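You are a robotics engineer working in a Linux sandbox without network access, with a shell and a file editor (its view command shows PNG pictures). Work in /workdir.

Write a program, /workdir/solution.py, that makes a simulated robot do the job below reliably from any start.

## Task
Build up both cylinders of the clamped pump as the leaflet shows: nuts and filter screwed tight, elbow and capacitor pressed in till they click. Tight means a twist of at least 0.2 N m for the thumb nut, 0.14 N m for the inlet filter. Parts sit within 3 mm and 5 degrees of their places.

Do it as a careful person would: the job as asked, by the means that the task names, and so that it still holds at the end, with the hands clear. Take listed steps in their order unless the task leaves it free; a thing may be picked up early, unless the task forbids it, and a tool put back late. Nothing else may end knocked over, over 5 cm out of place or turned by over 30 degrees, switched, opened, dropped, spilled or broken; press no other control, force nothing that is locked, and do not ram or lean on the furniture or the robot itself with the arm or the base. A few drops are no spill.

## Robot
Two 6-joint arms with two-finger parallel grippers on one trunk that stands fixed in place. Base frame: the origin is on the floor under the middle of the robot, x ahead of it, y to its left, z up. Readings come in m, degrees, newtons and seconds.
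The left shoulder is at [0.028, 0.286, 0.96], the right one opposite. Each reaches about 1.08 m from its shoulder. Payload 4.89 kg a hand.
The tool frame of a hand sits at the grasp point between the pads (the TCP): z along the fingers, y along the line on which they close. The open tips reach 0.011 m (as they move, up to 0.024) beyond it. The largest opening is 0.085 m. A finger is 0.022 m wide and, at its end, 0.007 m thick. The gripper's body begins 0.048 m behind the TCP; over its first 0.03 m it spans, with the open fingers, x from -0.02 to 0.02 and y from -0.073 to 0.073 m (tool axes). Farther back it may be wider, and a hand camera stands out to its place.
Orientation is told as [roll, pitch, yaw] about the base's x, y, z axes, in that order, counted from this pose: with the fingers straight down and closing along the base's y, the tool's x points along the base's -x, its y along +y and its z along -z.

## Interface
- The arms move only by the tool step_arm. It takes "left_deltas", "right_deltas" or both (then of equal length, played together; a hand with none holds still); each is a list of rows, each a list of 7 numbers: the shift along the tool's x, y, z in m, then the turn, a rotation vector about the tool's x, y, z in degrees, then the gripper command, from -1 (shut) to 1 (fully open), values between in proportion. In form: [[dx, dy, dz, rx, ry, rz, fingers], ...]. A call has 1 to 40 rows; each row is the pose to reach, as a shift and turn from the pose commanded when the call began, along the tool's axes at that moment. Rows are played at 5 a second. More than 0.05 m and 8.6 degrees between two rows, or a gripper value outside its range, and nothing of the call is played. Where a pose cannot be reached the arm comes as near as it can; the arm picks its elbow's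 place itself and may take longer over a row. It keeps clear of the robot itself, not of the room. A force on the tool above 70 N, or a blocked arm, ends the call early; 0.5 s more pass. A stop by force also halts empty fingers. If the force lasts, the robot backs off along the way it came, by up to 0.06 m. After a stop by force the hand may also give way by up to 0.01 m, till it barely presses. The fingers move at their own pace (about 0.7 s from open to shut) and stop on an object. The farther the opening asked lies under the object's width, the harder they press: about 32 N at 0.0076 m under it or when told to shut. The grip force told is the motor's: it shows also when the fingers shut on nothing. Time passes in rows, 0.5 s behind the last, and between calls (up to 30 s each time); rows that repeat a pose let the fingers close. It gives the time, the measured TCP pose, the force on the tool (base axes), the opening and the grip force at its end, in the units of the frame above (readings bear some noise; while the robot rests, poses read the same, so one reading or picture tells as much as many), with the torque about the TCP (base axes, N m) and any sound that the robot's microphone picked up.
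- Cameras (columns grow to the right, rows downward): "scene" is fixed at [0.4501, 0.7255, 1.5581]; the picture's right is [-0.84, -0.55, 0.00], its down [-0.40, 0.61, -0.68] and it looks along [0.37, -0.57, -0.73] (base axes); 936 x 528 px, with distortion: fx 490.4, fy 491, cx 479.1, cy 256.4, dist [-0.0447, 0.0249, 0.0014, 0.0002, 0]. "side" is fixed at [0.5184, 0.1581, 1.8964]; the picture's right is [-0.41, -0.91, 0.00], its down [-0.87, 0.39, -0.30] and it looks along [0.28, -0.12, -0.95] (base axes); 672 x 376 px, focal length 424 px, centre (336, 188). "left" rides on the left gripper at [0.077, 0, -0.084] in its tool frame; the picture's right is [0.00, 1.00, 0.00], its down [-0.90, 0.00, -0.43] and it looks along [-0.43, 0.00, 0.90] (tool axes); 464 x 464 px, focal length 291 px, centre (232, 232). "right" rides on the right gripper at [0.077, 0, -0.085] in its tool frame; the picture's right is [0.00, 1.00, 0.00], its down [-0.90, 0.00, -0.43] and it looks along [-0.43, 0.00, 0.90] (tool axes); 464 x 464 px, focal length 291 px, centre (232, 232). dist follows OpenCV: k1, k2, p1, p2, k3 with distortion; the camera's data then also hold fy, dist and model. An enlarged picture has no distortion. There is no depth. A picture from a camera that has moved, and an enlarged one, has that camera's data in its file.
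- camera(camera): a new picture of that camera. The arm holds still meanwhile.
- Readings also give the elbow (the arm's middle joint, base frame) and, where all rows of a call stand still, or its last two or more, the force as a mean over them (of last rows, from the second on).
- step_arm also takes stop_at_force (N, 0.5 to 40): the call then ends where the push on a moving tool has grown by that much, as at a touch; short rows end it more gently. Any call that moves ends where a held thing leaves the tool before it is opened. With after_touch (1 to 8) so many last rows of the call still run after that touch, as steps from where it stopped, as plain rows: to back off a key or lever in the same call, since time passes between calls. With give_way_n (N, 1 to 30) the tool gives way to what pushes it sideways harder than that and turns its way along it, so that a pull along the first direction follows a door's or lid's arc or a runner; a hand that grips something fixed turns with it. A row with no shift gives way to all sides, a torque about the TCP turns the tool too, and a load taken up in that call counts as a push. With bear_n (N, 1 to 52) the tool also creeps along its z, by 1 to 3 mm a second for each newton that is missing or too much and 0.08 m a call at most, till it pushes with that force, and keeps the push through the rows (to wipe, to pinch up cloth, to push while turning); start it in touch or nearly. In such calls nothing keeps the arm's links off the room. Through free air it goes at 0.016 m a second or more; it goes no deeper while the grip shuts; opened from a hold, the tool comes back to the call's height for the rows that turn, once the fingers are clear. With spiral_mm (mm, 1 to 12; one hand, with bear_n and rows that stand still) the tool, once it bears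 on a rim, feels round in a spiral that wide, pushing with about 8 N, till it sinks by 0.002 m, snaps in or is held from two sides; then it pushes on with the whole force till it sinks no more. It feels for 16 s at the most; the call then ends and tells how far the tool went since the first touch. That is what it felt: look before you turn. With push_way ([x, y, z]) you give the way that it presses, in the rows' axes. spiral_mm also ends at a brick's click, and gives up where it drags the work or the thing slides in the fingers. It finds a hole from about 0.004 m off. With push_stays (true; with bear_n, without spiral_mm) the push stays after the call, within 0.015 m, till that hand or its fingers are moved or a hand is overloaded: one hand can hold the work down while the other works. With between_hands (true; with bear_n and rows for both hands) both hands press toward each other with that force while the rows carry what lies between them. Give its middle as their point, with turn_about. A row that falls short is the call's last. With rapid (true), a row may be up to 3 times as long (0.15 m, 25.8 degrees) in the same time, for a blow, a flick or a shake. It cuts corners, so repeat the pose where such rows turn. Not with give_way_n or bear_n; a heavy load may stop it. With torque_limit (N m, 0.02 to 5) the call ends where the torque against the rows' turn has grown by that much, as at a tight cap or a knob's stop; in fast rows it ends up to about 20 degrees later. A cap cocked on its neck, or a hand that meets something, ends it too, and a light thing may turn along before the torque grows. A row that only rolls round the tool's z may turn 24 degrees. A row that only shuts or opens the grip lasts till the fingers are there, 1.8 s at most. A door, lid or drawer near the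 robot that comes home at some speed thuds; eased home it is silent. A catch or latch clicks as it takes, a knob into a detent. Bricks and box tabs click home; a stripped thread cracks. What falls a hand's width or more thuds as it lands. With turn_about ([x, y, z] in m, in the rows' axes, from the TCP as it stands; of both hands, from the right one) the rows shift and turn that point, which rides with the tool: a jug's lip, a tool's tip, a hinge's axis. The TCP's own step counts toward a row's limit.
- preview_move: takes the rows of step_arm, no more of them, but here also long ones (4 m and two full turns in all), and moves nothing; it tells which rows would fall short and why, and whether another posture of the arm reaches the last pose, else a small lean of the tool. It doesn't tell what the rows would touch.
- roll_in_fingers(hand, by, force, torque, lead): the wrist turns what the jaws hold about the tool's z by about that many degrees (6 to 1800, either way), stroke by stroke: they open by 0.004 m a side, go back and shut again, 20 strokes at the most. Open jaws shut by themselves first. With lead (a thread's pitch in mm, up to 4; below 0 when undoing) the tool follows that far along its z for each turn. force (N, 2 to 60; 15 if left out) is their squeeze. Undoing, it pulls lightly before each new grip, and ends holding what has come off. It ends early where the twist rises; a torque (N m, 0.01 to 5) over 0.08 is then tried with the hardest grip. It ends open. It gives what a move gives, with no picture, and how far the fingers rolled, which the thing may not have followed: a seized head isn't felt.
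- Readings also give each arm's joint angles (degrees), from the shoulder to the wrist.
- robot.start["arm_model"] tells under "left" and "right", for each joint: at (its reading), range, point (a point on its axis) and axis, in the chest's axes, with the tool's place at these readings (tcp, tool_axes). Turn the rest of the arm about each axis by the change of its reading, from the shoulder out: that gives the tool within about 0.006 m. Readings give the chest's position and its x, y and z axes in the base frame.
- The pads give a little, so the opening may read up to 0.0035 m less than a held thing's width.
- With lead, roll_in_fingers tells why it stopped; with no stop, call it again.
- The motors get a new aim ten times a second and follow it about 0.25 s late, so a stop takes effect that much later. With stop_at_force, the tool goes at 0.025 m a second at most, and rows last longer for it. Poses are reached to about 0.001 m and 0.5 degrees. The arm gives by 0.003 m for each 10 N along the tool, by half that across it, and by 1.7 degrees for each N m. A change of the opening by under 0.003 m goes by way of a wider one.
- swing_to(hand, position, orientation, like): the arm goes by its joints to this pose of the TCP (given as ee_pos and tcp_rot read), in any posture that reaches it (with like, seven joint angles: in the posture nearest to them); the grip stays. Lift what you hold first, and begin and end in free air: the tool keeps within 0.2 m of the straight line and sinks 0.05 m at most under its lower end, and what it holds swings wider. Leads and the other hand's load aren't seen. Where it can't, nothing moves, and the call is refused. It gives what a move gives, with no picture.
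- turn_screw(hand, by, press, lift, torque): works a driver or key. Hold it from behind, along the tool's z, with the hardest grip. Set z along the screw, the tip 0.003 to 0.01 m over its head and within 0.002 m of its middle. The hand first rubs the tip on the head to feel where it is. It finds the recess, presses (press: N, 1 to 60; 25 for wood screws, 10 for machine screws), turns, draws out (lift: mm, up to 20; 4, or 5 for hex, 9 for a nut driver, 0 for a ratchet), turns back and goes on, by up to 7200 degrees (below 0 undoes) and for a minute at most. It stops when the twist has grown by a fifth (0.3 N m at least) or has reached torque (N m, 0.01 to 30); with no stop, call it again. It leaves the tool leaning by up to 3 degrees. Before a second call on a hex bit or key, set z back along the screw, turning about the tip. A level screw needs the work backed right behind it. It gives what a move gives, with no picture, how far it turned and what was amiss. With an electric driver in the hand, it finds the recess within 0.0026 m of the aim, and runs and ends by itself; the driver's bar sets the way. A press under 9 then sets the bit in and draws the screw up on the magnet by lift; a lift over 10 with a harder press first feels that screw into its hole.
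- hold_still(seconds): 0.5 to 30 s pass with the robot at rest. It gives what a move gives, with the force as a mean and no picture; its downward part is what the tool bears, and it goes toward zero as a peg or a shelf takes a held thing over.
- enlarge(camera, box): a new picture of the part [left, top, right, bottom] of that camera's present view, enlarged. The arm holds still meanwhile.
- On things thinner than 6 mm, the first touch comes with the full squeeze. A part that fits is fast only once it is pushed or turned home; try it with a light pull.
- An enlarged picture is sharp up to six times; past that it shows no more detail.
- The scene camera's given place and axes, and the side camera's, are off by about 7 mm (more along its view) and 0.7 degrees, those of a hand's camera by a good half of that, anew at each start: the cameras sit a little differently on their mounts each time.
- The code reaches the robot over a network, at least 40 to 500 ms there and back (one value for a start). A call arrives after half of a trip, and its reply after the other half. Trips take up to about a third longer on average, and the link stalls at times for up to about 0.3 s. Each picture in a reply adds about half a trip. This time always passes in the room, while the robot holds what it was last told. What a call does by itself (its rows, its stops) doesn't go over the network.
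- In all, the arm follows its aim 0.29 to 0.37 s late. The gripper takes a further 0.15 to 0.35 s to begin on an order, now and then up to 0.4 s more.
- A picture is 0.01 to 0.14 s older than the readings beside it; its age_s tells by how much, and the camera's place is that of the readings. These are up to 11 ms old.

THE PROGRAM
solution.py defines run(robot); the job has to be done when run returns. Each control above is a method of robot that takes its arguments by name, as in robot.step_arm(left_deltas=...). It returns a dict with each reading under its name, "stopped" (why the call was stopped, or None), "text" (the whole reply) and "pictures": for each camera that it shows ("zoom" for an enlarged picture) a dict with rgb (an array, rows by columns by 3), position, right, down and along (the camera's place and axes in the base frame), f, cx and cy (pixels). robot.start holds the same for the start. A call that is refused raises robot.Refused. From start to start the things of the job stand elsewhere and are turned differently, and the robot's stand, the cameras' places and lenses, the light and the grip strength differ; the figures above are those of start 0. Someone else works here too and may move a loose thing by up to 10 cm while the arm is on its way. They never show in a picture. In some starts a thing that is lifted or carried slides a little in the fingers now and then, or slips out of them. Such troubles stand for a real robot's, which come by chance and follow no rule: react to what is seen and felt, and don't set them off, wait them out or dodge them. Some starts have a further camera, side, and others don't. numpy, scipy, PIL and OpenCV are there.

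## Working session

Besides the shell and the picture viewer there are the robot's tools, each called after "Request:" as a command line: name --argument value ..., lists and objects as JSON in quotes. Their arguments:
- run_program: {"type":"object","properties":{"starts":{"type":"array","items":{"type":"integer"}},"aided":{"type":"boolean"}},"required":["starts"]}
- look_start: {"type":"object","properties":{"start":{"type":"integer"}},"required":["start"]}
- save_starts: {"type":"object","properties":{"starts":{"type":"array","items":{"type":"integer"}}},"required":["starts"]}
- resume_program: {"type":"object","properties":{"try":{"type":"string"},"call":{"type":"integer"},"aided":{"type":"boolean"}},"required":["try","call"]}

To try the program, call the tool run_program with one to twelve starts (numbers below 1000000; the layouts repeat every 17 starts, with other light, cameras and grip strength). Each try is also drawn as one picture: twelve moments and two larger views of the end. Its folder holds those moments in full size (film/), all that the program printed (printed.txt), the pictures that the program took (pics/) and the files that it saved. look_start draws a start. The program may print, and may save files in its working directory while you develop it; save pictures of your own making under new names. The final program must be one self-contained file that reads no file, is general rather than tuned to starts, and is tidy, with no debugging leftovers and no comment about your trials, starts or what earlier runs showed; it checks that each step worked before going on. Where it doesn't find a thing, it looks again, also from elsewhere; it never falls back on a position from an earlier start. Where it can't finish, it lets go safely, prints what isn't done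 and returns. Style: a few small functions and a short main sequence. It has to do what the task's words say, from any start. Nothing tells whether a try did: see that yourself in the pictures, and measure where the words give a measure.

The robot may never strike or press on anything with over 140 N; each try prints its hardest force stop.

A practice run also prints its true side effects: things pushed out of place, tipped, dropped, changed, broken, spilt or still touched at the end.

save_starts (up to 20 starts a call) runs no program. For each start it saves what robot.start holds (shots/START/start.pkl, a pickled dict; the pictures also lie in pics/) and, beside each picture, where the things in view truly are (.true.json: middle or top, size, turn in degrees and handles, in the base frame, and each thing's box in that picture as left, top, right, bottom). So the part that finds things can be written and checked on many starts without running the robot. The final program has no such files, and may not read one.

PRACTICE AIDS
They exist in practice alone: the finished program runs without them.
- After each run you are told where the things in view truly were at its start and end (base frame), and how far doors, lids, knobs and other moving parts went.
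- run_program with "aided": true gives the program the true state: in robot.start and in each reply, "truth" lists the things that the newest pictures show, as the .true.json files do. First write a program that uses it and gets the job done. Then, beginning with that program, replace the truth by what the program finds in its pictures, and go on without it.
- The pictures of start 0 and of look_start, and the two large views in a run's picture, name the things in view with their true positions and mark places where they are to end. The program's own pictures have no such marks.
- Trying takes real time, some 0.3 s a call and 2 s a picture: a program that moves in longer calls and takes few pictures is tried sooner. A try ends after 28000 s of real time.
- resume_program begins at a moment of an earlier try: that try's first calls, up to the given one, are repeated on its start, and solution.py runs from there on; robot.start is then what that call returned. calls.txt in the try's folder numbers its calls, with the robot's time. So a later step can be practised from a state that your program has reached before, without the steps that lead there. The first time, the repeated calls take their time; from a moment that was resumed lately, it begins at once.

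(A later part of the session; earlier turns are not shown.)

```bash
cd /workdir && cat src/e_bench.py src/f_survey.py
```

```text
# ---------------------------------------------------------------- the bench

USUAL_BENCH = 0.72          # only where the search for the pump begins
PISTON = 151 * MM
CYLINDER = LEFT * MM
LEVEL = 0.3                 # at this height over the bench a hand clears everything on it


@dataclass(eq=False)
class Part:
    name: str
    frame: np.ndarray
    grade: float
    fitted: bool = False
    failed: tuple = ()          # tool poses at which a grip on it did not work


def size_of(name):
    width, length, height = KINDS[name].size
    return max(np.hypot(width, length * (KINDS[name].turns > 0)), height) / 2 * MM


def middle_of(name, frame):
    return carry(frame, UP * KINDS[name].size[2] / 2 * MM)


def lowest(name, frame):
    return carry(frame, np.vstack(KINDS[name].body))[:, 2].min()


def resting(name, place, turn, yaw=0):
    """The pose of a part that lies on a place, turned from upright and then about the vertical."""
    frame = pose(place) @ spun(yaw) @ pose(turn=turn)
    return raised(frame, place[2] - lowest(name, frame))


def solid(frame, width, length, height, round_=False, step=5):
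    """Points on the skin of a box or cylinder (sizes in mm)."""
    x, y, z = np.meshgrid(*(np.linspace(low, 1, int(size / step) + 2) for low, size in ((-1, width), (-1, length), (0, height))))
    outward = np.maximum(abs(x), abs(y))
    scale = outward / (np.hypot(x, y) + 1e-9) if round_ else 1
    points = np.stack([x * scale * width / 2, y * scale * length / 2, z * height], axis=-1)
    return carry(frame, points[(outward == 1) | (z % 1 == 0)] * MM)


def part_solid(name, frame, step=5):
    return solid(frame, *KINDS[name].size, KINDS[name].turns == 0, step)


def pump_solid(pump):
    pieces = [(-18, 0, 164, 248, 12, False), (0, 0, 130, 160, 32, False), (0, 0, 92, 216, 100, False), (-68, 0, 38, 38, 73, True)]
    for y in (LEFT, RIGHT):
        pieces += [(0, y, 86, 56, 122, False), (0, y, 42, 42, 151, True), (34, y, 6, 6, 197, True), (-34, y, 6, 6, 197, True)]
    return np.vstack([solid(pump @ pose((x * MM, y * MM, 0)), *sizes) for x, y, *sizes in pieces])


def gap(tree, balls):
    """How near these balls come to the points of a tree."""
    return np.min(tree.query(balls[:, :3], distance_upper_bound=0.08)[0] - balls[:, 3])


class Bench:
    """What is known of the room, and the arms that work in it."""

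    def __init__(self, robot):
        self.robot = robot
        self.arms = [Arm(robot, "left"), Arm(robot, "right")]
        self.busy = list(self.arms)
        self.pump = None
        self.parts = []
        self.scenery = self.bare = np.zeros((0, 3))

    @property
    def top(self):
        return USUAL_BENCH if self.pump is None else self.pump[2, 3]

    def travel(self, arm, goal):
        """Takes an arm to a pose over everything on the bench, with the other arm out of the way."""
        for other in [other for other in self.busy if other is not arm]:
            self.busy.remove(other)
            self.hop(other, pose(other.base + (0.42, 0.2 * other.side, 0.14)) @ DOWN)
        self.busy = [arm]
        self.hop(arm, goal)

    def hop(self, arm, goal):
        ways = [self.above(arm, end) for end in (arm.aim, goal) if end[2, 3] < self.top + LEVEL]
        arm.go(*ways, goal)

    def above(self, arm, tool):
        return arm.drawn_in(raised(tool, self.top + LEVEL - tool[2, 3]))

    def loose(self, name):
        """The best sightings of a kind, as many as are not yet on the pump."""
        same = [part for part in self.parts if part.name == name]
        return sorted((part for part in same if not part.fitted),
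                      key=lambda part: -part.grade)[:KINDS[name].count - sum(part.fitted for part in same)]

    def known(self):
        return [part for part in self.parts if part.fitted] + [part for name in KINDS for part in self.loose(name)]

    def obstacles(self, but=None):
        return np.vstack([self.scenery] + [part_solid(part.name, part.frame) for part in self.known() if part is not but])

    def nearer_arm(self, frame):
        return min(self.arms, key=lambda arm: apart(pose(arm.base), frame))

    def look_at(self, point, distance, half, unlike=()):
        """A view of a place, as steep as can be, past what is in the way, and from another side than these views."""
        things, options = cKDTree(self.obstacles()), []
        for arm, slant, bearing in product(self.arms, range(0, 61, 5), range(-180, 180, 45)):
            sight = arm.sight(point, slant, bearing)
            hidden = things.query(point - np.outer(np.arange(0.03, 0.25, 0.01), sight), distance_upper_bound=0.015)[0].min()
            alike = sum(sight @ unit(point - view.camera[:3, 3]) > 0.87 for view in unlike)
            cost = slant + abs(bearing) / 50 + 12 * (arm not in self.busy) + 40 * max(0, 1 - hidden / 0.015) + 99 * alike
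            options += [(cost, arm, sight)] * (slant > 0 or bearing == 0)
        for _, arm, sight in sorted(options, key=lambda option: option[0]):
            for more, spin in product((0, 0.07), (0, 50, -50, 100, -100, 150, -150)):
                tool = arm.facing(point, sight, distance + more, spin)
                balls = np.vstack(arm.balls(tool, WIDEST))
                if arm.reaches(tool) and gap(things, balls) > 0.03 and balls[:, 2].min() > self.top + 0.08:
                    self.travel(arm, tool)
                    return arm.look(point, half)
        raise Trouble("a place is out of sight")

    def on_pump(self, x, y, z=0.0):
        return carry(self.pump, (x, y, z))


def orange_places(pictures):
    """The middles of the largest orange patches at bench height, where the pump's base may be."""
    grid = np.stack(np.meshgrid(np.arange(0.1, 1.3, 0.01), np.arange(-1.1, 1.1, 0.01), USUAL_BENCH), -1)[:, :, 0]
    votes = np.zeros(grid.shape[:2])
    for picture in pictures.values():
        view = View(picture, camera_of(picture))
        hue, saturation, _ = cv2.split(cv2.cvtColor(view.colours(grid) / 255, cv2.COLOR_RGB2HSV))
        votes += view.shows(grid) & (abs(hue - 22) < 9) & (saturation > 0.4)
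    votes = ndimage.gaussian_filter(np.minimum(votes, 1.5), 8)
    peaks = (votes == ndimage.maximum_filter(votes, 25)) & (votes > 0.02)
    return grid[peaks][np.argsort(-votes[peaks])]


def piston_pair(view, centre, half):
    """The middles of both pistons, the left one as seen from the robot first, or None."""
    found = [fit([(view, PISTON_EDGES[0])], frame, (0.01, 0.01, 0.0001, 0.01, 0.01, 0.01), MM)[0][:3, 3]
             for mark, frame in sightings(view, PISTON_EDGES, pose(centre), half, 0, 4, rise=2 * MM) if mark > 0.4]
    for a in found:
        for b in found:
            if abs(np.linalg.norm(a - b) - 2 * CYLINDER) < 0.012 and np.cross(a, a - b)[2] > 0:
                return a, b
    return None


def pump_frame(left, right):
    return pose((left + right) / 2 - PISTON * UP) @ spun(np.degrees(np.arctan2(right[0] - left[0], left[1] - right[1])))


def find_pump(bench):
    views = []
    for distance, place in product((0.33, 0.4), orange_places(bench.robot.start["pictures"])[:3]):
        views.append(bench.look_at(place + PISTON * UP, distance, 0.145, unlike=views))
        for rise in (0, 0.025, -0.025, 0.05, -0.05):
            pair = piston_pair(views[-1], place + (PISTON + rise) * UP, 0.15)
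            if pair:
                bench.pump = pump_frame(*pair)
                return
    raise Trouble("the pump was not found")


def feel_height(bench):
    """Touches a piston with the finger tips, which tells the pump's height better than a picture does."""
    arm = bench.nearer_arm(bench.pump)
    tool = bench.pump @ pose((0, arm.side * CYLINDER, PISTON + tip_reach(0))) @ DOWN
    arm.opening = 0
    bench.travel(arm, raised(tool, 0.07))
    arm.settle(raised(tool, 0.02), 2 * MM)
    if not arm.move(raised(tool, -0.02), stride=0.001, stop_at_force=3):
        raise Trouble("the piston was not felt")
    note("touch", (arm.now - tool)[:3, 3] * 1e3)
    bench.pump = raised(bench.pump, (arm.now - tool)[2, 3] - 0.2 * MM)
    arm.go(raised(tool, 0.07))
    arm.opening = WIDEST


CALIBRATION_VIEWS = [(-110, 0.24, 0, 0), (-45, 0.26, 30, 0), (0, 0.33, 0, 0.13), (0, 0.33, 0, -0.13), (45, 0.24, 15, 0),
                     (120, 0.24, 0, 0), (80, 0.3, 25, 0), (0, 0.33, 15, 0.1), (0, 0.33, 15, -0.1), (-80, 0.33, 20, 0)]


def calibrate(bench, arm):
    """Looks at the pistons from several sides, and solves for the camera's mount. Gives the pump's pose."""
    centre, seen = bench.on_pump(0, 0, PISTON), []
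    pistons = np.array([[0, CYLINDER, PISTON], [0, -CYLINDER, PISTON]])

    def solved(guess):
        return arm.mount @ pose(guess[:3], guess[3:6]), bench.pump @ pose((*guess[6:8], 0), (0, 0, guess[8]))

    def misses(guess):
        mount, pump = solved(guess)
        sideways = [np.cross(carry(np.linalg.solve(tool @ mount, pump), pistons), rays) for tool, rays in seen]
        return np.r_[np.ravel(sideways) / MM, guess[:3] / 0.05, guess[3:6] / 5]

    for spin, distance, least_slant, aside in CALIBRATION_VIEWS:
        tools = (arm.facing(centre, arm.sight(centre, slant), distance + more, spin) @ pose((0, aside, 0))
                 for more in (0, 0.08, 0.16, 0.24) for slant in range(least_slant, 61, 5))
        tool = next(filter(arm.reaches, tools), None)
        if tool is None:
            continue
        bench.travel(arm, tool)
        view = arm.look(centre, 0.11)
        keep(view, 'calibrate', tool=arm.now, hand=arm.name, pump=bench.pump, mount=arm.mount)
        pair = piston_pair(view, centre, 0.11)
        if pair:
            seen.append((arm.now, unit(carry(np.linalg.inv(view.camera), pair))))
        if len(seen) >= 6:
            result = least_squares(misses, np.zeros(9), loss="soft_l1", f_scale=0.2, x_scale="jac")
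            note("calibrate", arm.name, len(seen), "rms", result.fun.std(), "max", abs(result.fun).max(), result.x * [1e3, 1e3, 1e3, 1, 1, 1, 1e3, 1e3, 1])
            if abs(result.fun).max() < 0.6 or len(seen) > 7:
                arm.mount, pump = solved(result.x)
                return pump
    raise Trouble(f"the {arm.name} camera could not be calibrated")


# ---------------------------------------------------------------- finding the parts and what is in the way

STATIONS = [(-0.1, 0.42), (-0.1, 0.14), (0.18, 0.42), (0.18, 0.14), (0.18, -0.14), (0.18, -0.42), (-0.1, -0.42), (-0.1, -0.14)]
MORE_STATIONS = [(0.06, -0.28), (0.3, -0.26), (0.26, 0), (0.06, 0.28), (0.04, 0.56), (-0.22, 0.28), (-0.22, 0),
                 (-0.22, -0.28), (0.04, -0.56), (0.3, -0.52)]
CELL = 3 * MM
SURE = 0.74         # the grade of a sighting that needs no second look


def sights_of(name, frame, *views):
    return [(view, edge) for view in views for edge in edges_of(name, frame, view)]


def find_near(view, name, frame, turns=0):
    """The pose of a part that lies about as in this one, or None."""
    found = sightings(view, edges_of(name, frame, view), frame, size_of(name) + 0.015, turns, 3, rise=0.3 * MM)
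    note("find", name, *[(round(mark, 2), ((at - frame)[:3, 3] * 1e3).round(1).tolist(), round(between(frame, at)[5], 1)) for mark, at in found[:2]])
    return found[0][1] if found and found[0][0] > 0.45 else None


def take_stock(bench, centre):
    """Looks at a place on the bench and notes the parts that stand there."""
    view = bench.look_at(centre, 0.47, 0.21)
    keep(view, "survey", centre=centre, pump=bench.pump)
    for name, kind in KINDS.items():
        for mark, frame in sightings(view, kind.top, pose(centre + kind.perch * MM * UP), 0.24, kind.turns, kind.count + 4):
            rivals = [part for part in bench.parts if apart(part.frame, frame) < 0.018]
            if mark > 0.5 and all(part.grade < mark for part in rivals):
                bench.parts = [part for part in bench.parts if part not in rivals] + [Part(name, frame, mark)]
    return view


def all_found(bench):
    """Takes a closer look at each doubtful sighting, and tells whether every part is accounted for."""
    while doubtful := [part for part in bench.known() if part.grade < SURE]:
        part = doubtful[0]
        view = bench.look_at(middle_of(part.name, part.frame), 0.3, size_of(part.name) + 0.03)
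        keep(view, "doubt " + part.name, name=part.name, frame=part.frame, found=[])
        part.frame, part.grade = find_near(view, part.name, part.frame, KINDS[part.name].turns), SURE
        if part.frame is None:
            bench.parts.remove(part)
    return len(bench.known()) == len(LEAFLET)


def survey(bench):
    """Looks the bench over, and from further places as long as a part is missing."""
    bench.scenery = pump_solid(bench.pump)
    views = [take_stock(bench, bench.on_pump(x, y)) for x, y in STATIONS]
    for x, y in MORE_STATIONS:
        if all_found(bench):
            break
        views.append(take_stock(bench, bench.on_pump(x, y)))
    bench.parts = bench.known()
    chart(bench, views)


def chart(bench, views):
    """Tells the bare green bench from what stands on it besides the parts: low trays, and the leaning leaflet."""
    local = np.stack(np.meshgrid(np.arange(-0.35, 0.5, CELL), np.arange(-0.7, 0.7, CELL), 0.0), axis=-1)[:, :, 0]
    grid = carry(bench.pump, local)
    green, other = np.zeros((2,) + grid.shape[:2], bool)
    for view in views:
        hue, saturation, _ = cv2.split(cv2.cvtColor(view.colours(grid) / 255, cv2.COLOR_RGB2HSV))
        parts = np.zeros(view.rgb.shape[:2], np.uint8)
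        for part in bench.known():
            cv2.fillConvexPoly(parts, cv2.convexHull(view.pixels(part_solid(part.name, part.frame)).astype(np.int32)), 1)
        parts = cv2.remap(cv2.dilate(parts, np.ones((9, 9))), view.pixels(grid).astype(np.float32), None, cv2.INTER_NEAREST)
        shown, is_green = view.shows(grid), (abs(hue - 140) < 45) & (saturation > 0.2)
        green |= shown & is_green
        other |= shown & ~is_green & (parts == 0)
    covered = ndimage.binary_opening(other & ~green, iterations=2)
    wide = ndimage.distance_transform_edt(ndimage.distance_transform_edt(~green) * CELL < 0.075) * CELL < 0.11
    behind = local[covered & wide & (local[..., 0] > 0.2)]
    leaflet = []
    for y in np.unique(behind[:, 1]):
        front = behind[behind[:, 1] == y, 0].min()
        if front < np.percentile(behind[:, 0], 2) + 0.04:
            leaflet += [(front + 0.55 * z, y, z) for z in np.arange(0, 0.27, 0.006)]
    low = local[covered & ~(wide & (local[..., 0] < -0.1))] + 12 * MM * UP
    bench.scenery = np.vstack([bench.scenery, carry(bench.pump, np.vstack([low, *leaflet]))])
    bench.bare = grid[ndimage.distance_transform_edt(green) * CELL > 0.05]


# ---------------------------------------------------------------- finding a part that has fallen or was moved

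ON_BENCH, LEVEL_PLAY, FREE = (0.01, 0.01, 1e-5, 0.01, 0.01, 10), (0.01, 0.01, 0.01, 0.01, 0.01, 10), (0.01, 0.01, 0.01, 10, 10, 10)


def odds(bench, name, frame):
    """What speaks for or against a pose: parts mostly stay upright, and lie neither in the bench nor in one another."""
    middle = middle_of(name, frame)
    taken = any(np.all(abs(carry(np.linalg.inv(part.frame), middle) / MM - UP * KINDS[part.name].size[2] / 2)
                       < np.array(KINDS[part.name].size) / 2 + (6 if part.name == name else -2)) for part in bench.known())
    return 0.06 * (tilt_of(frame) < 45) - taken - max(0, bench.top - lowest(name, frame) - 0.002) * 100


def judged(bench, name, views, start, play, reach=3 * MM):
    """A part's pose fitted to views, as (mark, pose). The less play it needs, the likelier it is."""
    frame, seen = fit(sights_of(name, start, *views), start, play, reach)
    return grade(seen) + odds(bench, name, frame) + {ON_BENCH: 0.06, LEVEL_PLAY: 0.0, FREE: -0.06}[play], frame


def guesses(bench, name, view, places, half):
    """The poses in which a part may lie near these places, as (mark, pose), the likeliest first."""
    kind, found = KINDS[name], []
    for place, turn in product(places, [UPRIGHT, *kind.lies]):
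        frame = resting(name, place, turn)
        starts, cell = search(view, edges_of(name, frame, view)[:2], frame, half, kind.turns if turn in (UPRIGHT, OVER) else 360, 4)
        found += [(judged(bench, name, [view], start, FREE, 2 * cell)[0], start) for _, start in starts]
    return sorted(found, key=lambda guess: -guess[0])


def recognise(bench, name, views, places, half):
    """The pose of a part that fits two views best, as (mark, pose)."""
    found = [(0, None)]
    for view in views:
        for _, guess in guesses(bench, name, view, places, half)[:4]:
            middle = middle_of(name, guess)
            down, *others = (pose(view.cast(middle, middle[2] + rise) - middle) @ guess
                             for rise in (bench.top - lowest(name, guess), *np.arange(-0.012, 0.013, 0.006)))
            level = max((judged(bench, name, views, start, LEVEL_PLAY) for start in others), key=lambda fitted: fitted[0])
            about = pose(middle_of(name, level[1]))
            tipped = [about @ pose(turn=turn) @ np.linalg.inv(about) @ level[1]
                      for turn in ((0, 0, 0), (25, 0, 0), (-25, 0, 0), (0, 25, 0), (0, -25, 0))]
            found += [level, judged(bench, name, views, down, ON_BENCH)]
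            found += [judged(bench, name, views, start, FREE, 5 * MM) for start in tipped]
    return max(found, key=lambda fitted: fitted[0])


def examine(bench, name, frame):
    """Looks closely, from two sides, at where a part seems to be. Gives (mark, pose)."""
    middle, half, views = middle_of(name, frame), size_of(name) + 0.035, []
    for _ in range(2):
        views.append(bench.look_at(middle, 0.27, half, unlike=views))
        keep(views[-1], "examine " + name, name=name, frame=frame, truth=bench.robot.truth)
    places = [np.r_[middle[:2], max(lowest(name, frame) + rise, bench.top)] for rise in (-0.008, 0.008)]
    mark, found = recognise(bench, name, views, places, half)
    note("examine", name, mark, *([found[:3, 3], "tilt", tilt_of(found), "low", lowest(name, found) - bench.top, near_truth(bench.robot.truth, name, found)] if mark else []))
    return mark, found


def track_down(bench, name, place):
    """Searches the bench and the pump for a part, from this place outward. Gives its pose."""
    rounds = [(np.r_[place[:2], bench.top], 0.32, 0.14, (0, 0.018)),
              (bench.on_pump(0, 0, 0.14), 0.32, 0.13, (-0.105, -0.07, -0.04, -0.015, 0.02, 0.055))]
    rounds += [(bench.on_pump(x, y), 0.47, 0.21, (0, 0.018)) for x, y in STATIONS + MORE_STATIONS]
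    rounds.sort(key=lambda each: np.linalg.norm((each[0] - place)[:2]))
    best, examined, views = (0, None), [], []
    for count, (centre, distance, half, rises) in enumerate(rounds[:3] + rounds):
        views.append(bench.look_at(centre, distance, half, unlike=views[count - 3:count - 2] if 2 < count < 6 else ()))
        keep(views[-1], "track " + name, name=name, centre=centre, half=half, rises=rises, truth=bench.robot.truth)
        for mark, guess in guesses(bench, name, views[-1], [centre + rise * UP for rise in rises], 1.15 * half)[:3]:
            note("guess", name, mark, guess[:3, 3], "tilt", tilt_of(guess))
            if mark > 0.4 and all(np.linalg.norm(middle_of(name, guess) - other) > 0.02 for other in examined):
                examined.append(middle_of(name, guess))
                best = max(best, examine(bench, name, guess), key=lambda found: found[0])
            if best[0] > max(0.72 - 0.03 * count, 0.5):
                return best[1]
    raise Trouble(f"the {name} was not found")
```

```bash
cd /workdir && cat src/g_plan.py
```

```text
# ---------------------------------------------------------------- choosing a grip

SPARE = 0.008       # the open fingers stand this much wider than the part
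OVER_STUDS = 0.213


@dataclass
class Hold:
    tool: np.ndarray        # the tool's pose in the part's frame
    width: float
    cost: float = 0.0


@dataclass
class Plan:
    cost: float = np.inf
    part: Part = None
    arm: Arm = None
    hold: Hold = None
    start: np.ndarray = None    # the part's pose where it is picked up
    end: np.ndarray = None      # the part's pose where it is let go
    seat: Seat = None           # none for a stop on the bench


def cheapest(plans):
    return min(plans, key=lambda plan: plan.cost, default=Plan())


def likenesses(name, frame):
    return [frame @ spun(yaw) for yaw in range(0, 360, KINDS[name].turns or 15)]


def by_attitude(frames):
    """Groups poses by the one of their six axis directions that points up most."""
    groups = {}
    for frame in frames:
        axis = np.argmax(abs(frame[2, :3]))
        groups.setdefault(tuple(np.eye(3)[axis] * np.sign(frame[2, axis])), []).append(frame)
    return groups.items()


def holds(name, ups, straight):
    """The ways to grip a part that keep the tips off what it rests on, with each of these directions up.
    A hand that leans reaches farther, and can set upright what lies on its side."""
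    kind = KINDS[name]
    tilts = [0] if straight else np.arange(-180, 180, 7.5)
    for grip, side, tilt in product(kind.grips, (90, -90)[:1 + (kind.turns == 360)], tilts):
        tool = pose(turn=grip.turn) @ spun(side) @ DOWN @ pose(turn=(0, tilt, 0))
        across, closing, ahead = tool[:3, :3].T
        middle = np.array([0, grip.y, grip.tips + 6])
        shift = np.zeros(3)
        for up in np.array(ups):
            way = unit(up - up @ closing * closing)
            depth = 6 if up[2] > 0 else middle @ up - (np.vstack(kind.body) @ up).min() / MM - 1.5
            shift += way * max(0, 11 * abs(across @ way) - 6 * ahead @ way - shift @ way - depth)
        if np.max(ups @ ahead) < 0.01:
            tool[:3, 3] = (middle + shift + 6 * ahead) * MM - tip_reach(grip.width * MM) * ahead
            yield Hold(tool, grip.width * MM, grip.cost)


def backed(tool, distance):
    """The tool, drawn back from between its pads, as nearly upward as that goes."""
    upright = tool[2, 1]
    return pose(distance * unit(UP - upright * tool[:3, 1] - 0.15 * abs(upright) * tool[:3, 2])) @ tool


def hover(arm, tool):
    return arm.drawn_in(raised(backed(tool, 0.035), 0.055))


def lean_cost(tool):
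    return (180 - tilt_of(tool)) ** 2 / 800


class Room:
    """Everything that a hand has to keep clear of while it handles one part."""

    def __init__(self, bench, part, more=()):
        self.bench, self.part = bench, part
        self.underfoot = (8 - min(KINDS[part.name].grips[0].tips, 2)) * MM
        self.things = cKDTree(np.vstack([bench.obstacles(but=part), *more]))

    def risk(self, arm, hold, tools):
        """What speaks against taking the open hand through these poses."""
        fingers, body = map(np.vstack, zip(*(arm.balls(tool, hold.width + SPARE) for tool in tools)))
        fingers[:, 2] += self.underfoot
        fingers, body = (min(gap(self.things, balls), np.min(balls[:, 2] - balls[:, 3]) - self.bench.top + spare)
                         for balls, spare in ((fingers, 0.003), (body, 0.005)))
        if body < 0 or fingers < -0.003:
            return np.inf
        failed = sum(np.linalg.norm(between(tool, tools[-1]) * [1e3, 1e3, 1e3, 1, 1, 1]) < 12 for tool in self.part.failed)
        closeness = 4 * max(0, 1 - fingers / 0.008) ** 2 + 8 * max(0, 1 - body / 0.02) ** 2
        return closeness + 3 * failed + lean_cost(tools[-1]) + abs(arm.roll(tools[-1])) / 300

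    def safest(self, arm, hold, frames, lift=0.02):
        """Of these poses of the part, the one that is safest to come to with this hold, as (risk, pose)."""
        options = [(self.risk(arm, hold, [frame @ hold.tool]), k) for k, frame in enumerate(frames)
                   if arm.reaches(raised(frame @ hold.tool, lift))]
        best = (np.inf, None)
        for least, k in sorted(options):
            if least >= best[0]:
                break
            tool = frames[k] @ hold.tool
            stations = [self.bench.above(arm, hover(arm, tool)), hover(arm, tool), backed(tool, 0.035), tool]
            risk = self.risk(arm, hold, [at for a, b in zip(stations, stations[1:]) for at in arm.path(a, b, 0.03)])
            best = (risk, frames[k]) if risk < best[0] else best
        return best

    def plan(self, ends, lift=0.02, straight=False):
        """The safest way to bring the part to one of these poses."""
        bench, part, options = self.bench, self.part, []
        for (up, starts), (end_up, stops) in product(by_attitude(likenesses(part.name, part.frame)), by_attitude(ends)):
            for hold, arm in product(holds(part.name, (up, end_up), straight), bench.arms):
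                cost = hold.cost + 0.3 * (arm not in bench.busy) + apart(part.frame, stops[0])
                leans = sum(min(lean_cost(frame @ hold.tool) for frame in frames[::4]) for frames in (starts, stops))
                options.append((cost + 0.9 * leans, Plan(cost, part, arm, hold), starts, stops))
        best = Plan()
        for least, plan, starts, stops in sorted(options, key=lambda option: option[0]):
            if least >= best.cost:
                break
            risk, start = self.safest(plan.arm, plan.hold, starts)
            if plan.cost + risk < best.cost:
                more, end = self.safest(plan.arm, plan.hold, stops, lift)
                best = cheapest([best, replace(plan, cost=plan.cost + risk + more, start=start, end=end)])
        return best

    def route(self, arm, held, goal, margin):
        """The straight way to a tool pose with the part in the hand, lifted just enough to pass over everything:
        a part that slips then does not fall far."""
        start, goal = (raised(tool, self.bench.top - tool[2, 3]) for tool in (arm.aim, goal))
        tools, heights, points = [start] + arm.path(start, goal, 0.02), [], self.things.data
        for tool in tools:
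            load = part_solid(self.part.name, tool @ held, step=12)
            balls = np.vstack([*arm.balls(raised(tool, 0.1), arm.gap), np.c_[load + 0.1 * UP, np.zeros(len(load))]])
            near = points[cKDTree(balls[:, :2]).query(points[:, :2])[0] < 0.045 + margin]
            spare = (balls[:, 3:] + margin) ** 2 - cdist(balls[:, :2], near[:, :2], "sqeuclidean")
            lifts = np.where(spare > 0, near[:, 2] + np.sqrt(abs(spare)) - balls[:, 2:3], -1)
            heights.append(0.1 + lifts.max(initial=self.bench.top + 0.028 + margin - np.min(balls[:, 2] - balls[:, 3])))
        heights = ndimage.maximum_filter1d(heights, 3)
        heights = np.minimum(np.maximum.accumulate(heights), np.maximum.accumulate(heights[::-1])[::-1])
        return [arm.drawn_in(raised(tool, height)) for tool, height in zip(tools, heights)]


def free_spots(bench, part, arm):
    """A few bare places on the bench, far from other things, that this arm reaches well."""
    others = [part_solid(other.name, other.frame) for other in bench.known() if other is not part] + [pump_solid(bench.pump)]
    spots = bench.bare[::7]
    crowding = np.maximum(0, 0.11 - cKDTree(np.vstack(others)[:, :2]).query(spots[:, :2])[0])
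    stretch = np.maximum(0, np.linalg.norm((spots - arm.base)[:, :2], axis=1) - 0.8)
    way = np.linalg.norm(spots - part.frame[:3, 3], axis=1)
    costs = 20 * crowding + 50 * stretch + way + 9 * (way < 0.04)
    for _ in range(4):
        spot = spots[np.argmin(costs)]
        costs[np.linalg.norm(spots - spot, axis=1) < 0.08] += 9
        yield spot


def stops_for(bench, part, seat):
    """Poses on the bench from which a part is easy to put on, as (cost, poses): standing, turned about as it
    has to go on, or lying with its top toward the arm."""
    kind, end = KINDS[part.name], bench.pump @ seat.frame
    arm = bench.nearer_arm(end)
    spots = list(free_spots(bench, part, arm))
    yaws = [yaw_of(like) + more for like in likenesses(part.name, end) for more in (-50, 0, 50)] if kind.turns else range(0, 360, 20)
    lying = [resting(part.name, spot, turn, yaw) for spot, turn, yaw in product(spots, kind.lies, range(0, 360, 30))]
    return [(4, [pose(spot) @ spun(yaw) for spot in spots for yaw in yaws]),
            (14, [frame for frame in lying if frame[:2, 2] @ unit((arm.base - frame[:3, 3])[:2]) > 0.05])]


def to_bench(bench, part, seat):
    room, best = Room(bench, part), Plan()
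    for cost, stops in stops_for(bench, part, seat):
        if cost < best.cost:
            plan = room.plan(stops)
            best = cheapest([best, replace(plan, cost=plan.cost + cost)])
    return best


def to_seat(bench, part, seat):
    ends = likenesses(seat.name, bench.pump @ seat.frame)
    return replace(Room(bench, part).plan(ends, OVER_STUDS - seat.z * MM, straight=seat.twist > 0), seat=seat)


def choose(bench, seat):
    """The safest way to bring a part to its seat, if need be by a stop on the bench."""
    plan = cheapest(to_seat(bench, part, seat) for part in bench.loose(seat.name))
    if plan.cost > 4.5:
        plan = cheapest([plan] + [to_bench(bench, part, seat) for part in bench.loose(seat.name)])
    if plan.cost == np.inf:
        raise Trouble(f"no {seat.name} can be got at")
    return plan


def walled_in(bench):
    """The loose parts that will be much harder to get at once the pump has grown, with their seats, the easiest first."""
    found = []
    for part in bench.known():
        if apart(part.frame, bench.pump) < 0.3:
            turn = max(k for k, seat in enumerate(LEAFLET) if seat.name == part.name)
            built = [part_solid(seat.name, bench.pump @ seat.frame) for seat in LEAFLET[:turn]]
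            now, then = (Room(bench, part, more).plan(likenesses(part.name, part.frame)).cost for more in ((), built))
            if then > max(now + 2, 5):
                found.append((now, part, LEAFLET[turn]))
    return [move[1:] for move in sorted(found, key=lambda move: move[0])]
```

```bash
cd /workdir && cat src/h_hands.py src/x_run.py src/z_dev.py
```

```text
# ---------------------------------------------------------------- picking up and putting on

class Job:
    """One part's way from the bench to where a plan takes it."""

    def __init__(self, bench, plan):
        self.bench, self.plan = bench, plan
        self.arm, self.part, self.name = plan.arm, plan.part, plan.part.name
        self.held = np.linalg.inv(plan.hold.tool)       # the part's pose in the tool's frame

    def look(self, frame, margin):
        return self.arm.look(middle_of(self.name, frame), size_of(self.name) + margin)

    def holding(self):
        return self.arm.opening == 0 and abs(self.arm.gap - self.plan.hold.width) < 0.004

    def tool(self, height):
        """The tool's pose with the part so many mm over the end of its way."""
        return raised(self.plan.end, height * MM) @ np.linalg.inv(self.held)

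    def height(self):
        note("at", (between(self.plan.end, self.arm.now @ self.held) * [1e3, 1e3, 1e3, 1, 1, 1]).round(1), self.arm.force, self.arm.sounds)
        return (self.arm.now - self.tool(0))[2, 3] / MM

    def pick(self):
        arm, hold, kind = self.arm, self.plan.hold, KINDS[self.name]
        arm.opening = hold.width + SPARE
        self.bench.travel(arm, hover(arm, self.plan.start @ hold.tool))
        view = self.look(self.plan.start, 0.015)
        frame = find_near(view, self.name, self.plan.start)
        keep(view, "spot " + self.name, name=self.name, frame=self.plan.start, found=[(0, frame)] * (frame is not None), truth=arm.robot.truth, tool=arm.now)
        if frame is None or np.linalg.norm(between(self.plan.start, frame) * [1e3, 1e3, 1e3, 1, 1, 1]) > 8:
            raise Trouble(f"the {self.name} is not where it was")
        tool = frame @ hold.tool
        self.part.frame = frame
        self.part.failed += (tool,)
        arm.settle(raised(tool, (kind.height - kind.tips + 10) * MM), 1.2 * MM)
        if arm.move(tool, stride=0.003, stop_at_force=5):
            tool = raised(arm.aim, MM)
            if (tool - frame @ hold.tool)[2, 3] > (kind.height - kind.tips - 9) * MM:
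                raise Trouble(f"the hand met something on the way to the {self.name}")
        arm.settle(tool, 0.7 * MM)
        arm.grip(0)
        if not self.holding():
            raise Trouble(f"the fingers closed to {arm.gap:.3f} m on the {self.name}")
        self.held[(0, 2), 3] = np.linalg.solve(arm.now, frame)[(0, 2), 3]
        self.part.failed = ()
        if arm.move(raised(tool, 0.02), stride=0.007):
            raise Trouble(f"the {self.name} could not be lifted")
        self.see_grip()
        arm.go(hover(arm, tool))

    def see_grip(self):
        """Sees how the part lies in the fingers: it can slide along the pads, and turn on them."""
        frame = self.arm.now @ self.held
        view = self.look(frame, 0.012)
        axes = abs(self.held[:3, :3].T)
        play = np.r_[axes @ (2 * MM, 0.5 * MM, 2 * MM), axes @ (0.3, 3, 0.3)]
        fitted, seen = fit(view, EDGES[self.name], frame, play, 3 * MM)
        keep(view, "hand " + self.name, name=self.name, frame=frame, found=[(grade(seen), fitted)], tool=self.arm.now, truth=self.arm.robot.truth)
        note("in hand", self.name, seen.round(2), (between(frame, fitted) * [1e3, 1e3, 1e3, 1, 1, 1]).round(1))
        self.held = np.linalg.solve(self.arm.now, fitted)

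    def carry(self, height):
        """Brings the part so many mm over the end of its way."""
        self.bench.travel(self.arm, self.tool(height + 14))
        if not self.holding():
            raise Trouble(f"the {self.name} has slipped out")
        self.see_grip()
        self.arm.settle(self.tool(height), 0.4 * MM)

    def feel_in(self, force):
        self.arm.play([self.arm.aim] * 3, bear_n=force, spiral_mm=3, push_way=(-self.arm.aim[2, :3]).tolist())

    def put_on(self):
        arm, seat = self.arm, self.plan.seat
        self.carry(seat.entry + 2.5)
        self.height()
        arm.sounds = []
        free = max(0.7 - KINDS[self.name].tips, 0)      # thin parts fall the last of the way, as the tips reach under them
        if not arm.move(self.tool(seat.entry - 4), stride=0.001, stop_at_force=3):
            arm.move(self.tool(free or -2), stride=0.002, stop_at_force=4)
        if self.height() > free + 1.5 or seat.click and "snap" not in arm.sounds:
            self.feel_in(10)
        if seat.click:
            self.press()
        if seat.twist:
            self.screw()
        elif self.height() > free + 2:
            keep(self.look(self.plan.end, 0.03), "blocked " + self.name, name=self.name, frame=self.plan.end, found=[], truth=arm.robot.truth)
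            raise Trouble(f"the {self.name} did not go down")

    def press(self):
        for force in (12, 20, 28):
            if "snap" not in self.arm.sounds:
                self.arm.move(raised(self.arm.aim, -0.012), stride=0.001, stop_at_force=force)
                self.height()
        if "snap" not in self.arm.sounds:
            raise Trouble(f"the {self.name} did not click")

    def screw(self):
        arm = self.arm
        self.height()
        for _ in range(6):
            arm.read(arm.robot.roll_in_fingers(hand=arm.name, by=1800, lead=1, torque=1.4 * self.plan.seat.twist))
            arm.aim, arm.opening = arm.now, arm.gap
            self.height()
            if arm.reply["stopped"]:
                break
        if "torque asked" not in (arm.reply["stopped"] or ""):
            raise Trouble(f"the {self.name} did not come tight ({arm.reply['stopped']})")

    def set_down(self):
        self.carry(4)
        self.arm.move(self.tool(-3), stride=0.0007, stop_at_force=2)
        self.height()

    def let_go(self):
        arm = self.arm
        arm.grip(self.plan.hold.width + SPARE)
        arm.move(raised(arm.aim, 0.02), stride=0.007)
        arm.go(hover(arm, raised(arm.aim, -0.02)))

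    def check(self):
        view = self.look(self.plan.end, 0.015)
        keep(view, "done " + self.name, name=self.name, frame=self.plan.end, found=[(0, self.plan.end)], truth=self.arm.robot.truth, seat=self.plan.seat is not None)
        note("truth", near_truth(self.arm.robot.truth, self.bench.pump, self.plan.end), self.arm.sounds)

    def do(self):
        self.pick()
        if self.plan.seat:
            self.put_on()
        else:
            self.set_down()
        self.let_go()
        self.check()
        self.part.frame, self.part.fitted = self.plan.end, self.plan.seat is not None

    def recover(self):
        """Leaves the hand empty and in free air, and finds out where the part is."""
        arm, bench = self.arm, self.bench
        place = (arm.now @ self.held)[:3, 3]
        if self.holding():
            arm.move(raised(arm.aim, 0.03), stride=0.003)
            self.plan = to_bench(bench, self.part, self.plan.seat or LEAFLET[0], [replace(self.plan, seat=None)])
            self.set_down()
            place = self.plan.end[:3, 3]
        self.let_go()
        bench.parts.remove(self.part)
        take_stock(bench, place * (1, 1, 0) + bench.top * UP, 0.4, 0.17)
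        for part in bench.loose(self.name):
            part.failed = self.part.failed
        if not all_found(bench):
            survey(bench)


def attempt(bench, plan):
    note("PLAN", plan.part.name, plan.arm.name, round(plan.cost, 1), "seat" if plan.seat else "STAGE", "lean", lean_and_spin(plan.start @ plan.hold.tool)[0].round(), plan.start[:3, 3].round(3), plan.arm.reply["clock"])
    job = Job(bench, plan)
    try:
        job.do()
    except Trouble as trouble:
        note("TROUBLE", trouble)
        for camera in ("scene",):
            p = bench.robot.camera(camera=camera)["pictures"][camera]
            keep(View(p, camera_of(p)), "trouble", truth=bench.robot.truth)
        job.recover()
    return job.part.fitted


def build(bench, seat):
    if not any(attempt(bench, choose(bench, seat)) for _ in range(6)):
        raise Trouble(f"the {seat.name} did not go on")


def run(robot):
    robot = Logged(robot)
    if RESUME:
        bench, done = restore(robot, RESUME)
    else:
        bench, done = Bench(robot), 0
        find_pump(bench)
        for arm in sorted(bench.arms, key=lambda arm: arm not in bench.busy):
            calibrate(bench, arm)
            note("pump", arm.name, arm.pump[:3, 3], yaw_of(arm.pump), arm.reply["clock"])
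        bench.pump = min(bench.arms, key=lambda arm: np.linalg.norm(arm.base - bench.pump[:3, 3])).pump
        survey(bench)
        for part, seat in walled_in(bench):
            attempt(bench, to_bench(bench, part, seat))
    for k, seat in list(enumerate(LEAFLET))[done:UNTIL]:
        snapshot(bench, k)
        build(bench, seat)
import pickle, os, time
_K = [0]
_LOG = open("log.txt", "a")
def _fmt(a):
    return " ".join(str(np.round(x, 4).tolist()) if isinstance(x, (np.ndarray, float)) else str(x) for x in a)
def note(*a):
    _LOG.write("# " + _fmt(a) + "\n"); _LOG.flush()
def keep(view, tag, **more):
    _K[0] += 1
    os.makedirs("views", exist_ok=True)
    ok, png = cv2.imencode(".png", view.rgb)
    note("view", _K[0], tag)
    pickle.dump(dict(png=png, camera=view.camera, f=view.focal, middle=view.middle, tag=tag, **more), open("views/%03d_%s.pkl" % (_K[0], tag.replace(" ", "_")), "wb"))
class Logged:
    def __init__(self, robot):
        self._r, self.start, self.Refused, self._n = robot, robot.start, robot.Refused, 0
        self.truth = robot.start.get("truth")
    def __getattr__(self, name):
        def call(**given):
            reply = getattr(self._r, name)(**given)
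            self._n += 1
            self.truth = reply.get("truth", self.truth)
            short = {k: (f"{len(v)} rows, last {np.round(v[-1], 4).tolist()}" if k.endswith("deltas") else v) for k, v in given.items()}
            hand = given.get("hand") or given.get("camera") or next((k[:-7] for k in given if k.endswith("deltas")), "left")
            other = "right" if hand == "left" else "left"
            lines = [l for l in reply["text"].split("\n") if l.strip() and not l.startswith((other + "_", "chest", hand + "_elbow", "truth"))]
            _LOG.write(f"[{self._n}] {name} {short}\n" + ("" if name == "enlarge" else "    " + " | ".join(l.replace(hand + "_", "") for l in lines)[:1200] + "\n")); _LOG.flush()
            return reply
        return call
def near_truth(truth, pump, end):
    out = []
    for t in (truth.get("things", []) if isinstance(truth, dict) else truth) or []:
        local = carry(np.linalg.inv(pump), t["centre"]) * 1e3
        if np.linalg.norm(np.array(t["centre"][:2]) - end[:2, 3]) < 0.02 and abs(t["foot_top_z"][0] - end[2, 3]) < 0.009:
            out.append(f"{t['name'].split()[-1]} {local[:2].round().tolist()} z{[round(z * 1e3 - 720) for z in t['foot_top_z']]} y{t['yaw']} t{t['tilt']}")
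    return "; ".join(out)
def snapshot(bench, done):
    arms = [{k: v for k, v in vars(a).items() if k not in ("robot", "reply")} for a in bench.arms]
    rest = {k: v for k, v in vars(bench).items() if k not in ("robot", "arms", "busy", "parts")}
    state = dict(arms=arms, rest=rest, busy=[bench.arms.index(a) for a in bench.busy], parts=[vars(p) for p in bench.parts], done=done, n=bench.robot._n)
    pickle.dump(state, open(f"state_{done:02d}_{bench.robot._n}.pkl", "wb"))
def restore(robot, path):
    state = pickle.load(open(path, "rb"))
    bench = Bench.__new__(Bench)
    vars(bench).update(state["rest"], robot=robot, arms=[], parts=[Part(**p) for p in state["parts"]])
    for a in state["arms"]:
        arm = Arm.__new__(Arm)
        vars(arm).update(a, robot=robot)
        bench.arms.append(arm)
    bench.busy = [bench.arms[k] for k in state["busy"]]
    robot._n = state["n"]
    return bench, state["done"]
```

View /workdir/start0/pics/000_scene.png

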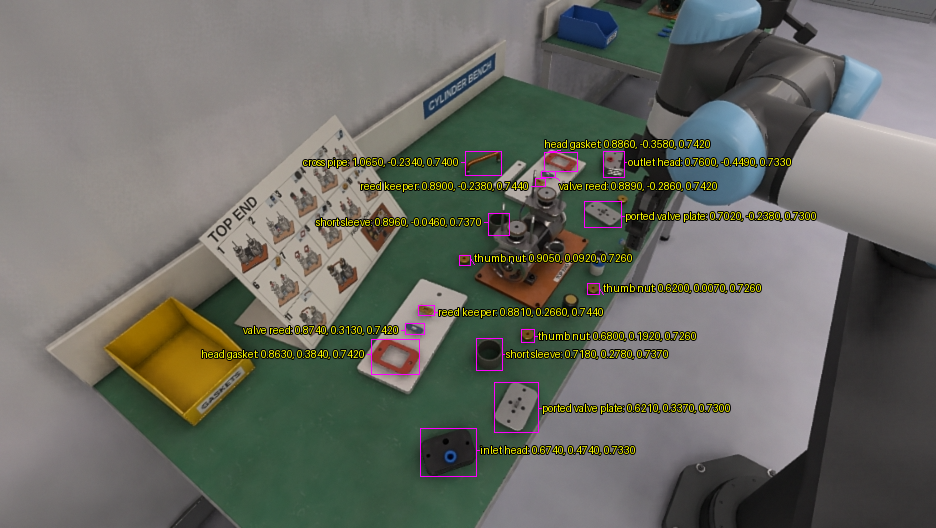

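```bash
cd /workdir && ls . runs old && cat t9.py t10.py tv.py nt.sh lg.py vw.py && cat t17.py
```

```text
.:
ba.py
base.py
build.sh
lg.py
m1.py
m2.py
meas.py
nt.sh
old
pics
rect.py
runs
sheet.py
shots
solution.py
src
start0
t1.py
t10.py
t11.py
t12.py
t13.py
t14.py
t15.py
t16.py
t17.py
t18.py
t19.py
t2.py
t20.py
t21.py
t3.py
t4.py
t5.py
t6.py
t7.py
t8.py
t9.py
tmp
tv.py
vw.py

old:
src_017
src_018b

runs:
002_start0
003_start0
004_start0
005_start0
006_start0
007_start0
007_start20
008_start0
008_start1
008_start2
008_start3
008_start4
008_start5
009_start10
009_start4
009_start6
009_start7
009_start8
009_start9
010_start11
010_start12
010_start13
010_start14
010_start15
010_start16
011_start0
011_start8
012_start0
013_start0
013_start8
014_start0
015_start0
016_start0
017_start0
017_start1001
017_start1015
017_start5
017_start8
017_start9
018_start1
018_start2
018_start3
018_start4
018_start6
018_start7
019_start7
020_start7
from tv import *
import os
g=load_src('a_head.py','b_shapes.py','c_vision.py','d_arm.py','e_bench.py','f_survey.py','g_plan.py')
g['note']=g['keep']=g['near_truth']=lambda *a,**k:None
globals().update({k:v for k,v in g.items() if not k.startswith('__')})
cv2.setNumThreads(1)
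class R: pass
def make(s):
    r=R(); r.start=pickle.load(open(f'shots/{s}/start.pkl','rb'))
    b=Bench(r); vs=load_views(g,RUNS[s],'survey'); b.pump=vs[0].info['pump']; b.scenery=pump_solid(b.pump)
    f=f'tmp/parts{s}.pkl'
    if os.path.exists(f): b.parts=[Part(*p) for p in pickle.load(open(f,'rb'))]
    else:
        for v in vs:
            b.look_at=lambda *a,**k:v
            take_stock(b,v.info['centre'])
        del b.look_at
        pickle.dump([(p.name,p.frame,p.grade) for p in b.parts],open(f,'wb'))
    chart(b,vs)
    if s==10: b.parts.append(Part('pipe',pose((1.093,-0.345,0.72))@spun(157+90),1))
    if s==14: b.parts.append(Part('pipe',pose((1.097,-0.396,0.72))@spun(-121+90),1))
    return b
def one(s):
    b=make(s)
    weak=[(p.name,round(p.grade,2)) for p in b.known() if p.grade<0.8]
    extra=[(p.name,round(p.grade,2)) for p in b.parts if p not in b.known() and p.grade>0.6]
    return s,len(b.known()),weak,extra
if __name__=='__main__':
    from multiprocessing import Pool
    with Pool(2) as p:
        for s,n,w,e in p.imap(one,range(17)): print(s,n,w,'extra',e,flush=True)
from t9 import *
def patch(s,b):
    if s==10: b.parts.append(Part('pipe',pose((1.093,-0.345,0.72))@spun(157+90),1))
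    if s==14: b.parts.append(Part('pipe',pose((1.097,-0.396,0.72))@spun(-121+90),1))
def seq(s):
    b=make(s); out=[]; t=time.time()
    patch(s,b)
    def do(pl,tag=''):
        room=Room(b,pl.part); b.busy=[pl.arm]
        ga=room.gaps(pl.arm,pl.hold,[pl.start@pl.hold.tool]); gb=room.gaps(pl.arm,pl.hold,[pl.end@pl.hold.tool])
        lean=np.linalg.norm(lean_and_spin(pl.start@pl.hold.tool)[0])
        if pl.cost>2.5 or lean>25 or not pl.seat: out.append('%s%s%s %s c%.1f t%d w%d (%d,%d|%d,%d)'%(tag,pl.part.name,'*' if not pl.seat else '',pl.arm.name[0],pl.cost,round(lean),pl.hold.width*1e3,*[min(99,1000*x) for x in ga+gb]))
        pl.part.frame=pl.end; pl.part.fitted=bool(pl.seat)
    for part,seat in walled_in(b): do(to_bench(b,part,seat),'EARLY ')
    for seat in LEAFLET:
        for _ in range(3):
            try: pl=choose(b,seat)
            except Trouble as e: out.append('!!'+str(e)); break
            do(pl)
            if pl.seat: break
    return s,out,time.time()-t
if __name__=='__main__':
    from multiprocessing import Pool
    with Pool(2) as p:
        for s,o,t in p.imap(seq,[int(a) for a in sys.argv[1:]] or range(17)): print(s,'%ds'%t,'; '.join(o),flush=True)
import numpy as np, cv2, pickle, sys, time, importlib.util
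def load_src(*names):
    g={}
    exec(''.join(open('/workdir/src/'+n).read() for n in names), g); return g
def draw(g, view, items, scale=1):
    im=cv2.resize(view.rgb,None,fx=scale,fy=scale,interpolation=cv2.INTER_CUBIC)
    for label,edges,frame in items:
        for e in edges:
            pts,_=g['outline'](view,e,frame)
            for u in (view.pixels(pts)+0.5)*scale-0.5: cv2.circle(im,(int(u[0]*16),int(u[1]*16)),14,(255,0,255),-1,cv2.LINE_AA,4)
        u=view.pixels(frame[:3,3])*scale
        if label: cv2.putText(im,label,(int(np.clip(u[0]-60,0,im.shape[1]-200)),int(np.clip(u[1]-20,12,im.shape[0]-5))),0,0.45,(255,255,0),1,cv2.LINE_AA)
    return im
def tile(ims,cols,out,scale=1):
    ims=list(ims)
    while len(ims)%cols: ims.append(ims[0]*0)
    ims=[cv2.resize(i,(464,464)) if i.shape[:2]!=(464,464) else i for i in ims]
    im=np.vstack([np.hstack(ims[i:i+cols]) for i in range(0,len(ims),cols)])[...,::-1]
    if scale!=1: im=cv2.resize(im,None,fx=scale,fy=scale,interpolation=cv2.INTER_AREA)
    cv2.imwrite(out,im)
def load_views(g, run, tag=''):
    import glob
    out=[]
    for f in sorted(glob.glob(f'/workdir/runs/{run}/views/*{tag}*.pkl')):
        d=pickle.load(open(f,'rb'))
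        rgb=cv2.imdecode(d['png'],1)
        v=g['View'](dict(rgb=rgb,f=d['f'],cx=d['middle'][0]+0.5,cy=d['middle'][1]+0.5),d['camera'])
        v.info=d; v.file=f
        out.append(v)
    return out
RUNS={0:'008_start0',1:'008_start1',2:'008_start2',3:'008_start3',5:'008_start5',4:'009_start4',**{k:f'009_start{k}' for k in (6,7,8,9,10)},**{k:f'010_start{k}' for k in range(11,17)}}
#!/bin/bash
# compact notes of a run: nt.sh RUN [tail]
grep "^#" runs/$1/log.txt | grep -v "^# view" | sed 's/np.float64//g; s/, / /g; s/^# //' | cut -c1-170 | tail -n ${2:-1000}
import sys,re
# usage: lg.py run [from-pattern] [n] : compact log
L=open(f'/workdir/runs/{sys.argv[1]}/log.txt').read().split('\n')
pat=sys.argv[2] if len(sys.argv)>2 else 'PLAN'; n=int(sys.argv[3]) if len(sys.argv)>3 else 60
skip=int(sys.argv[4]) if len(sys.argv)>4 else 0
idx=[i for i,l in enumerate(L) if re.search(pat,l)][skip]
out=[]
for l in L[idx:]:
    if l.startswith('[') and 'enlarge' in l or l.startswith('# view'): continue
    l=re.sub(r" \| joint angles: \[[^\]]*\]| \| \w* ?joints allow a turn about the tool's z of: \[[^\]]*\]|ee_pos: |tcp_rot: |wrist_|finger_|grasp_|np.float64|'|_deltas|step_arm ","",l)
    l=re.sub(r"(\d\.\d{4})\d+",r"\1",l)
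    if l.startswith('    '): out[-1]+=' => '+l.strip()
    else: out.append(l)
print('\n'.join(out[:n]))
from tv import *
# usage: vw.py run regex cols [scale]
import re
g=load_src('a_head.py','b_shapes.py','c_vision.py')
ims=[]
for run in sys.argv[1].split(','):
  for v in load_views(g,run):
    nm=v.file.split('/')[-1][:-4]
    if not re.search(sys.argv[2],nm): continue
    it=[('',g['EDGES'][v.info['name']],fr) for m,fr in v.info.get('found',[])] if len(sys.argv)<6 else []
    im=draw(g,v,it)
    cv2.putText(im,run[-7:]+' '+nm+''.join(' %.2f'%m for m,_ in v.info.get('found',[])),(3,14),0,0.5,(255,255,0),1,cv2.LINE_AA)
    ims.append(im)
tile(ims,int(sys.argv[3]),'/workdir/tmp/v.png',float(sys.argv[4]) if len(sys.argv)>4 else 1)
from tv import *
import glob
g=load_src('a_head.py','b_shapes.py','c_vision.py')
globals().update({k:v for k,v in g.items() if not k.startswith('__')})
np.set_printoptions(suppress=True,linewidth=200)
cv2.setNumThreads(1)
def size_of(name):
    kind = KINDS[name]
    return max(np.hypot(kind.width, kind.length * (kind.turns > 0)), kind.height) / 2 * MM
def middle_of(name, frame):
    return carry(frame, (0, 0, KINDS[name].height / 2 * MM))
SIDE, END, OVER = (90,0,0),(0,90,0),(180,0,0)
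ATT={'capacitor':[SIDE],'sleeve':[SIDE],'plate':[OVER,SIDE,END],'reed':[],'keeper':[OVER,END],'gasket':[],
 'inlet head':[OVER,SIDE,END,(0,-90,0)],'outlet head':[OVER,SIDE,END,(0,-90,0)],'nut':[OVER,SIDE],'filter':[SIDE,OVER],'elbow':[END,(0,-90,0),SIDE,OVER,(-35,0,0)],'pipe':[END]}
def resting(name,turn):
    frame=pose(turn=turn)
    return raised(frame,-carry(frame,np.vstack(BODIES[name]))[:,2].min())
def sights(name,frame,views):
    return [(v,e) for v in views for e in edges_of(name,frame,v)]
def guesses(view,name,centre,half):
    out=[]
    for turn,h in product([(0,0,0)]+ATT[name],(0,0.015)):
        frame=pose(centre+h*UP)@resting(name,turn)
        turns=KINDS[name].turns if turn in((0,0,0),OVER) else 360
        starts,cell=search(view,edges_of(name,frame,view)[:2],frame,half,turns,3)
        for sc,st in starts:
            fr,seen=fit(sights(name,st,[view]),st,(0.01,0.01,0.004,8,8,10),2*cell)
            out.append((grade(seen),sc,turn,fr))
    return sorted(out,key=lambda o:-o[0])
def verify(name,frame,views):
    best=[]
    mid=middle_of(name,frame)
    for dz in np.arange(-0.02,0.021,0.005):
        st=pose(views[0].cast(mid,mid[2]+dz)-mid)@frame
        fr,seen=fit(sights(name,st,views),st,(0.01,0.01,0.01,10,10,10),3*MM)
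        best.append((grade(seen),fr,seen))
    return max(best,key=lambda b:b[0])
def one(a):
    r,k=a
    A=load_views(g,r,'drop0')[k]; B=load_views(g,r,'drop1')[k]
    name=A.info['name']; t=time.time()
    gs=guesses(A,name,A.info['spot'],0.14); t1=time.time()-t
    res=[]
    for mark,sc,turn,fr in gs[:6]:
        m2,f2,seen=verify(name,fr,[A,B]); res.append((m2,mark,sc,turn,f2,seen))
    res.sort(key=lambda o:-o[0])
    T=A.info['truth']; T=T.get('things',[]) if isinstance(T,dict) else T
    line='%s %2d %-11s %.0fs/%.0fs '%(r[-1],k,name,t1,time.time()-t)
    kept=[]
    for m2,mark,sc,turn,f2,seen in res:
        if any(apart(f2,q)<0.02 and abs(tilt_of(f2)-tilt_of(q))<30 for q in kept): continue
        kept.append(f2)
        mid=carry(f2,(0,0,{'plate':9.5,'pipe':20.5}.get(name,KINDS[name].height/2)*MM))
        tt=[t for t in T if np.linalg.norm(np.array(t['centre'])-mid)<0.015 and name.split()[-1] in t['name'].split()[-1]]
        low=carry(f2,np.vstack(BODIES[name]))[:,2].min()-0.72
        if len(kept)<=2: line+='| %.2f (%.2f %.2f) t%.0f low%.1f %s '%(m2,mark,sc,tilt_of(f2),low*1e3,(((mid-tt[0]['centre'])*1e3).round().tolist(),tt[0]['tilt']) if tt else '')
    ims=[draw(g,v,[('%.2f'%res[0][0],edges_of(name,res[0][4],v),res[0][4])]) for v in (A,B)] if res else [A.rgb,B.rgb]
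    return line,ims
if __name__=='__main__':
    from multiprocessing import Pool
    jobs=[(r,k) for r in ('018_start3','018_start4','018_start7') for k,v in enumerate(load_views(g,r,'drop0')) if len(sys.argv)<2 or v.info['name'] in sys.argv[1:]]
    I=[]
    with Pool(2) as p:
        for line,ims in p.imap(one,jobs): print(line,flush=True); I+=ims
    pickle.dump(I,open('tmp/ims.pkl','wb'))
```

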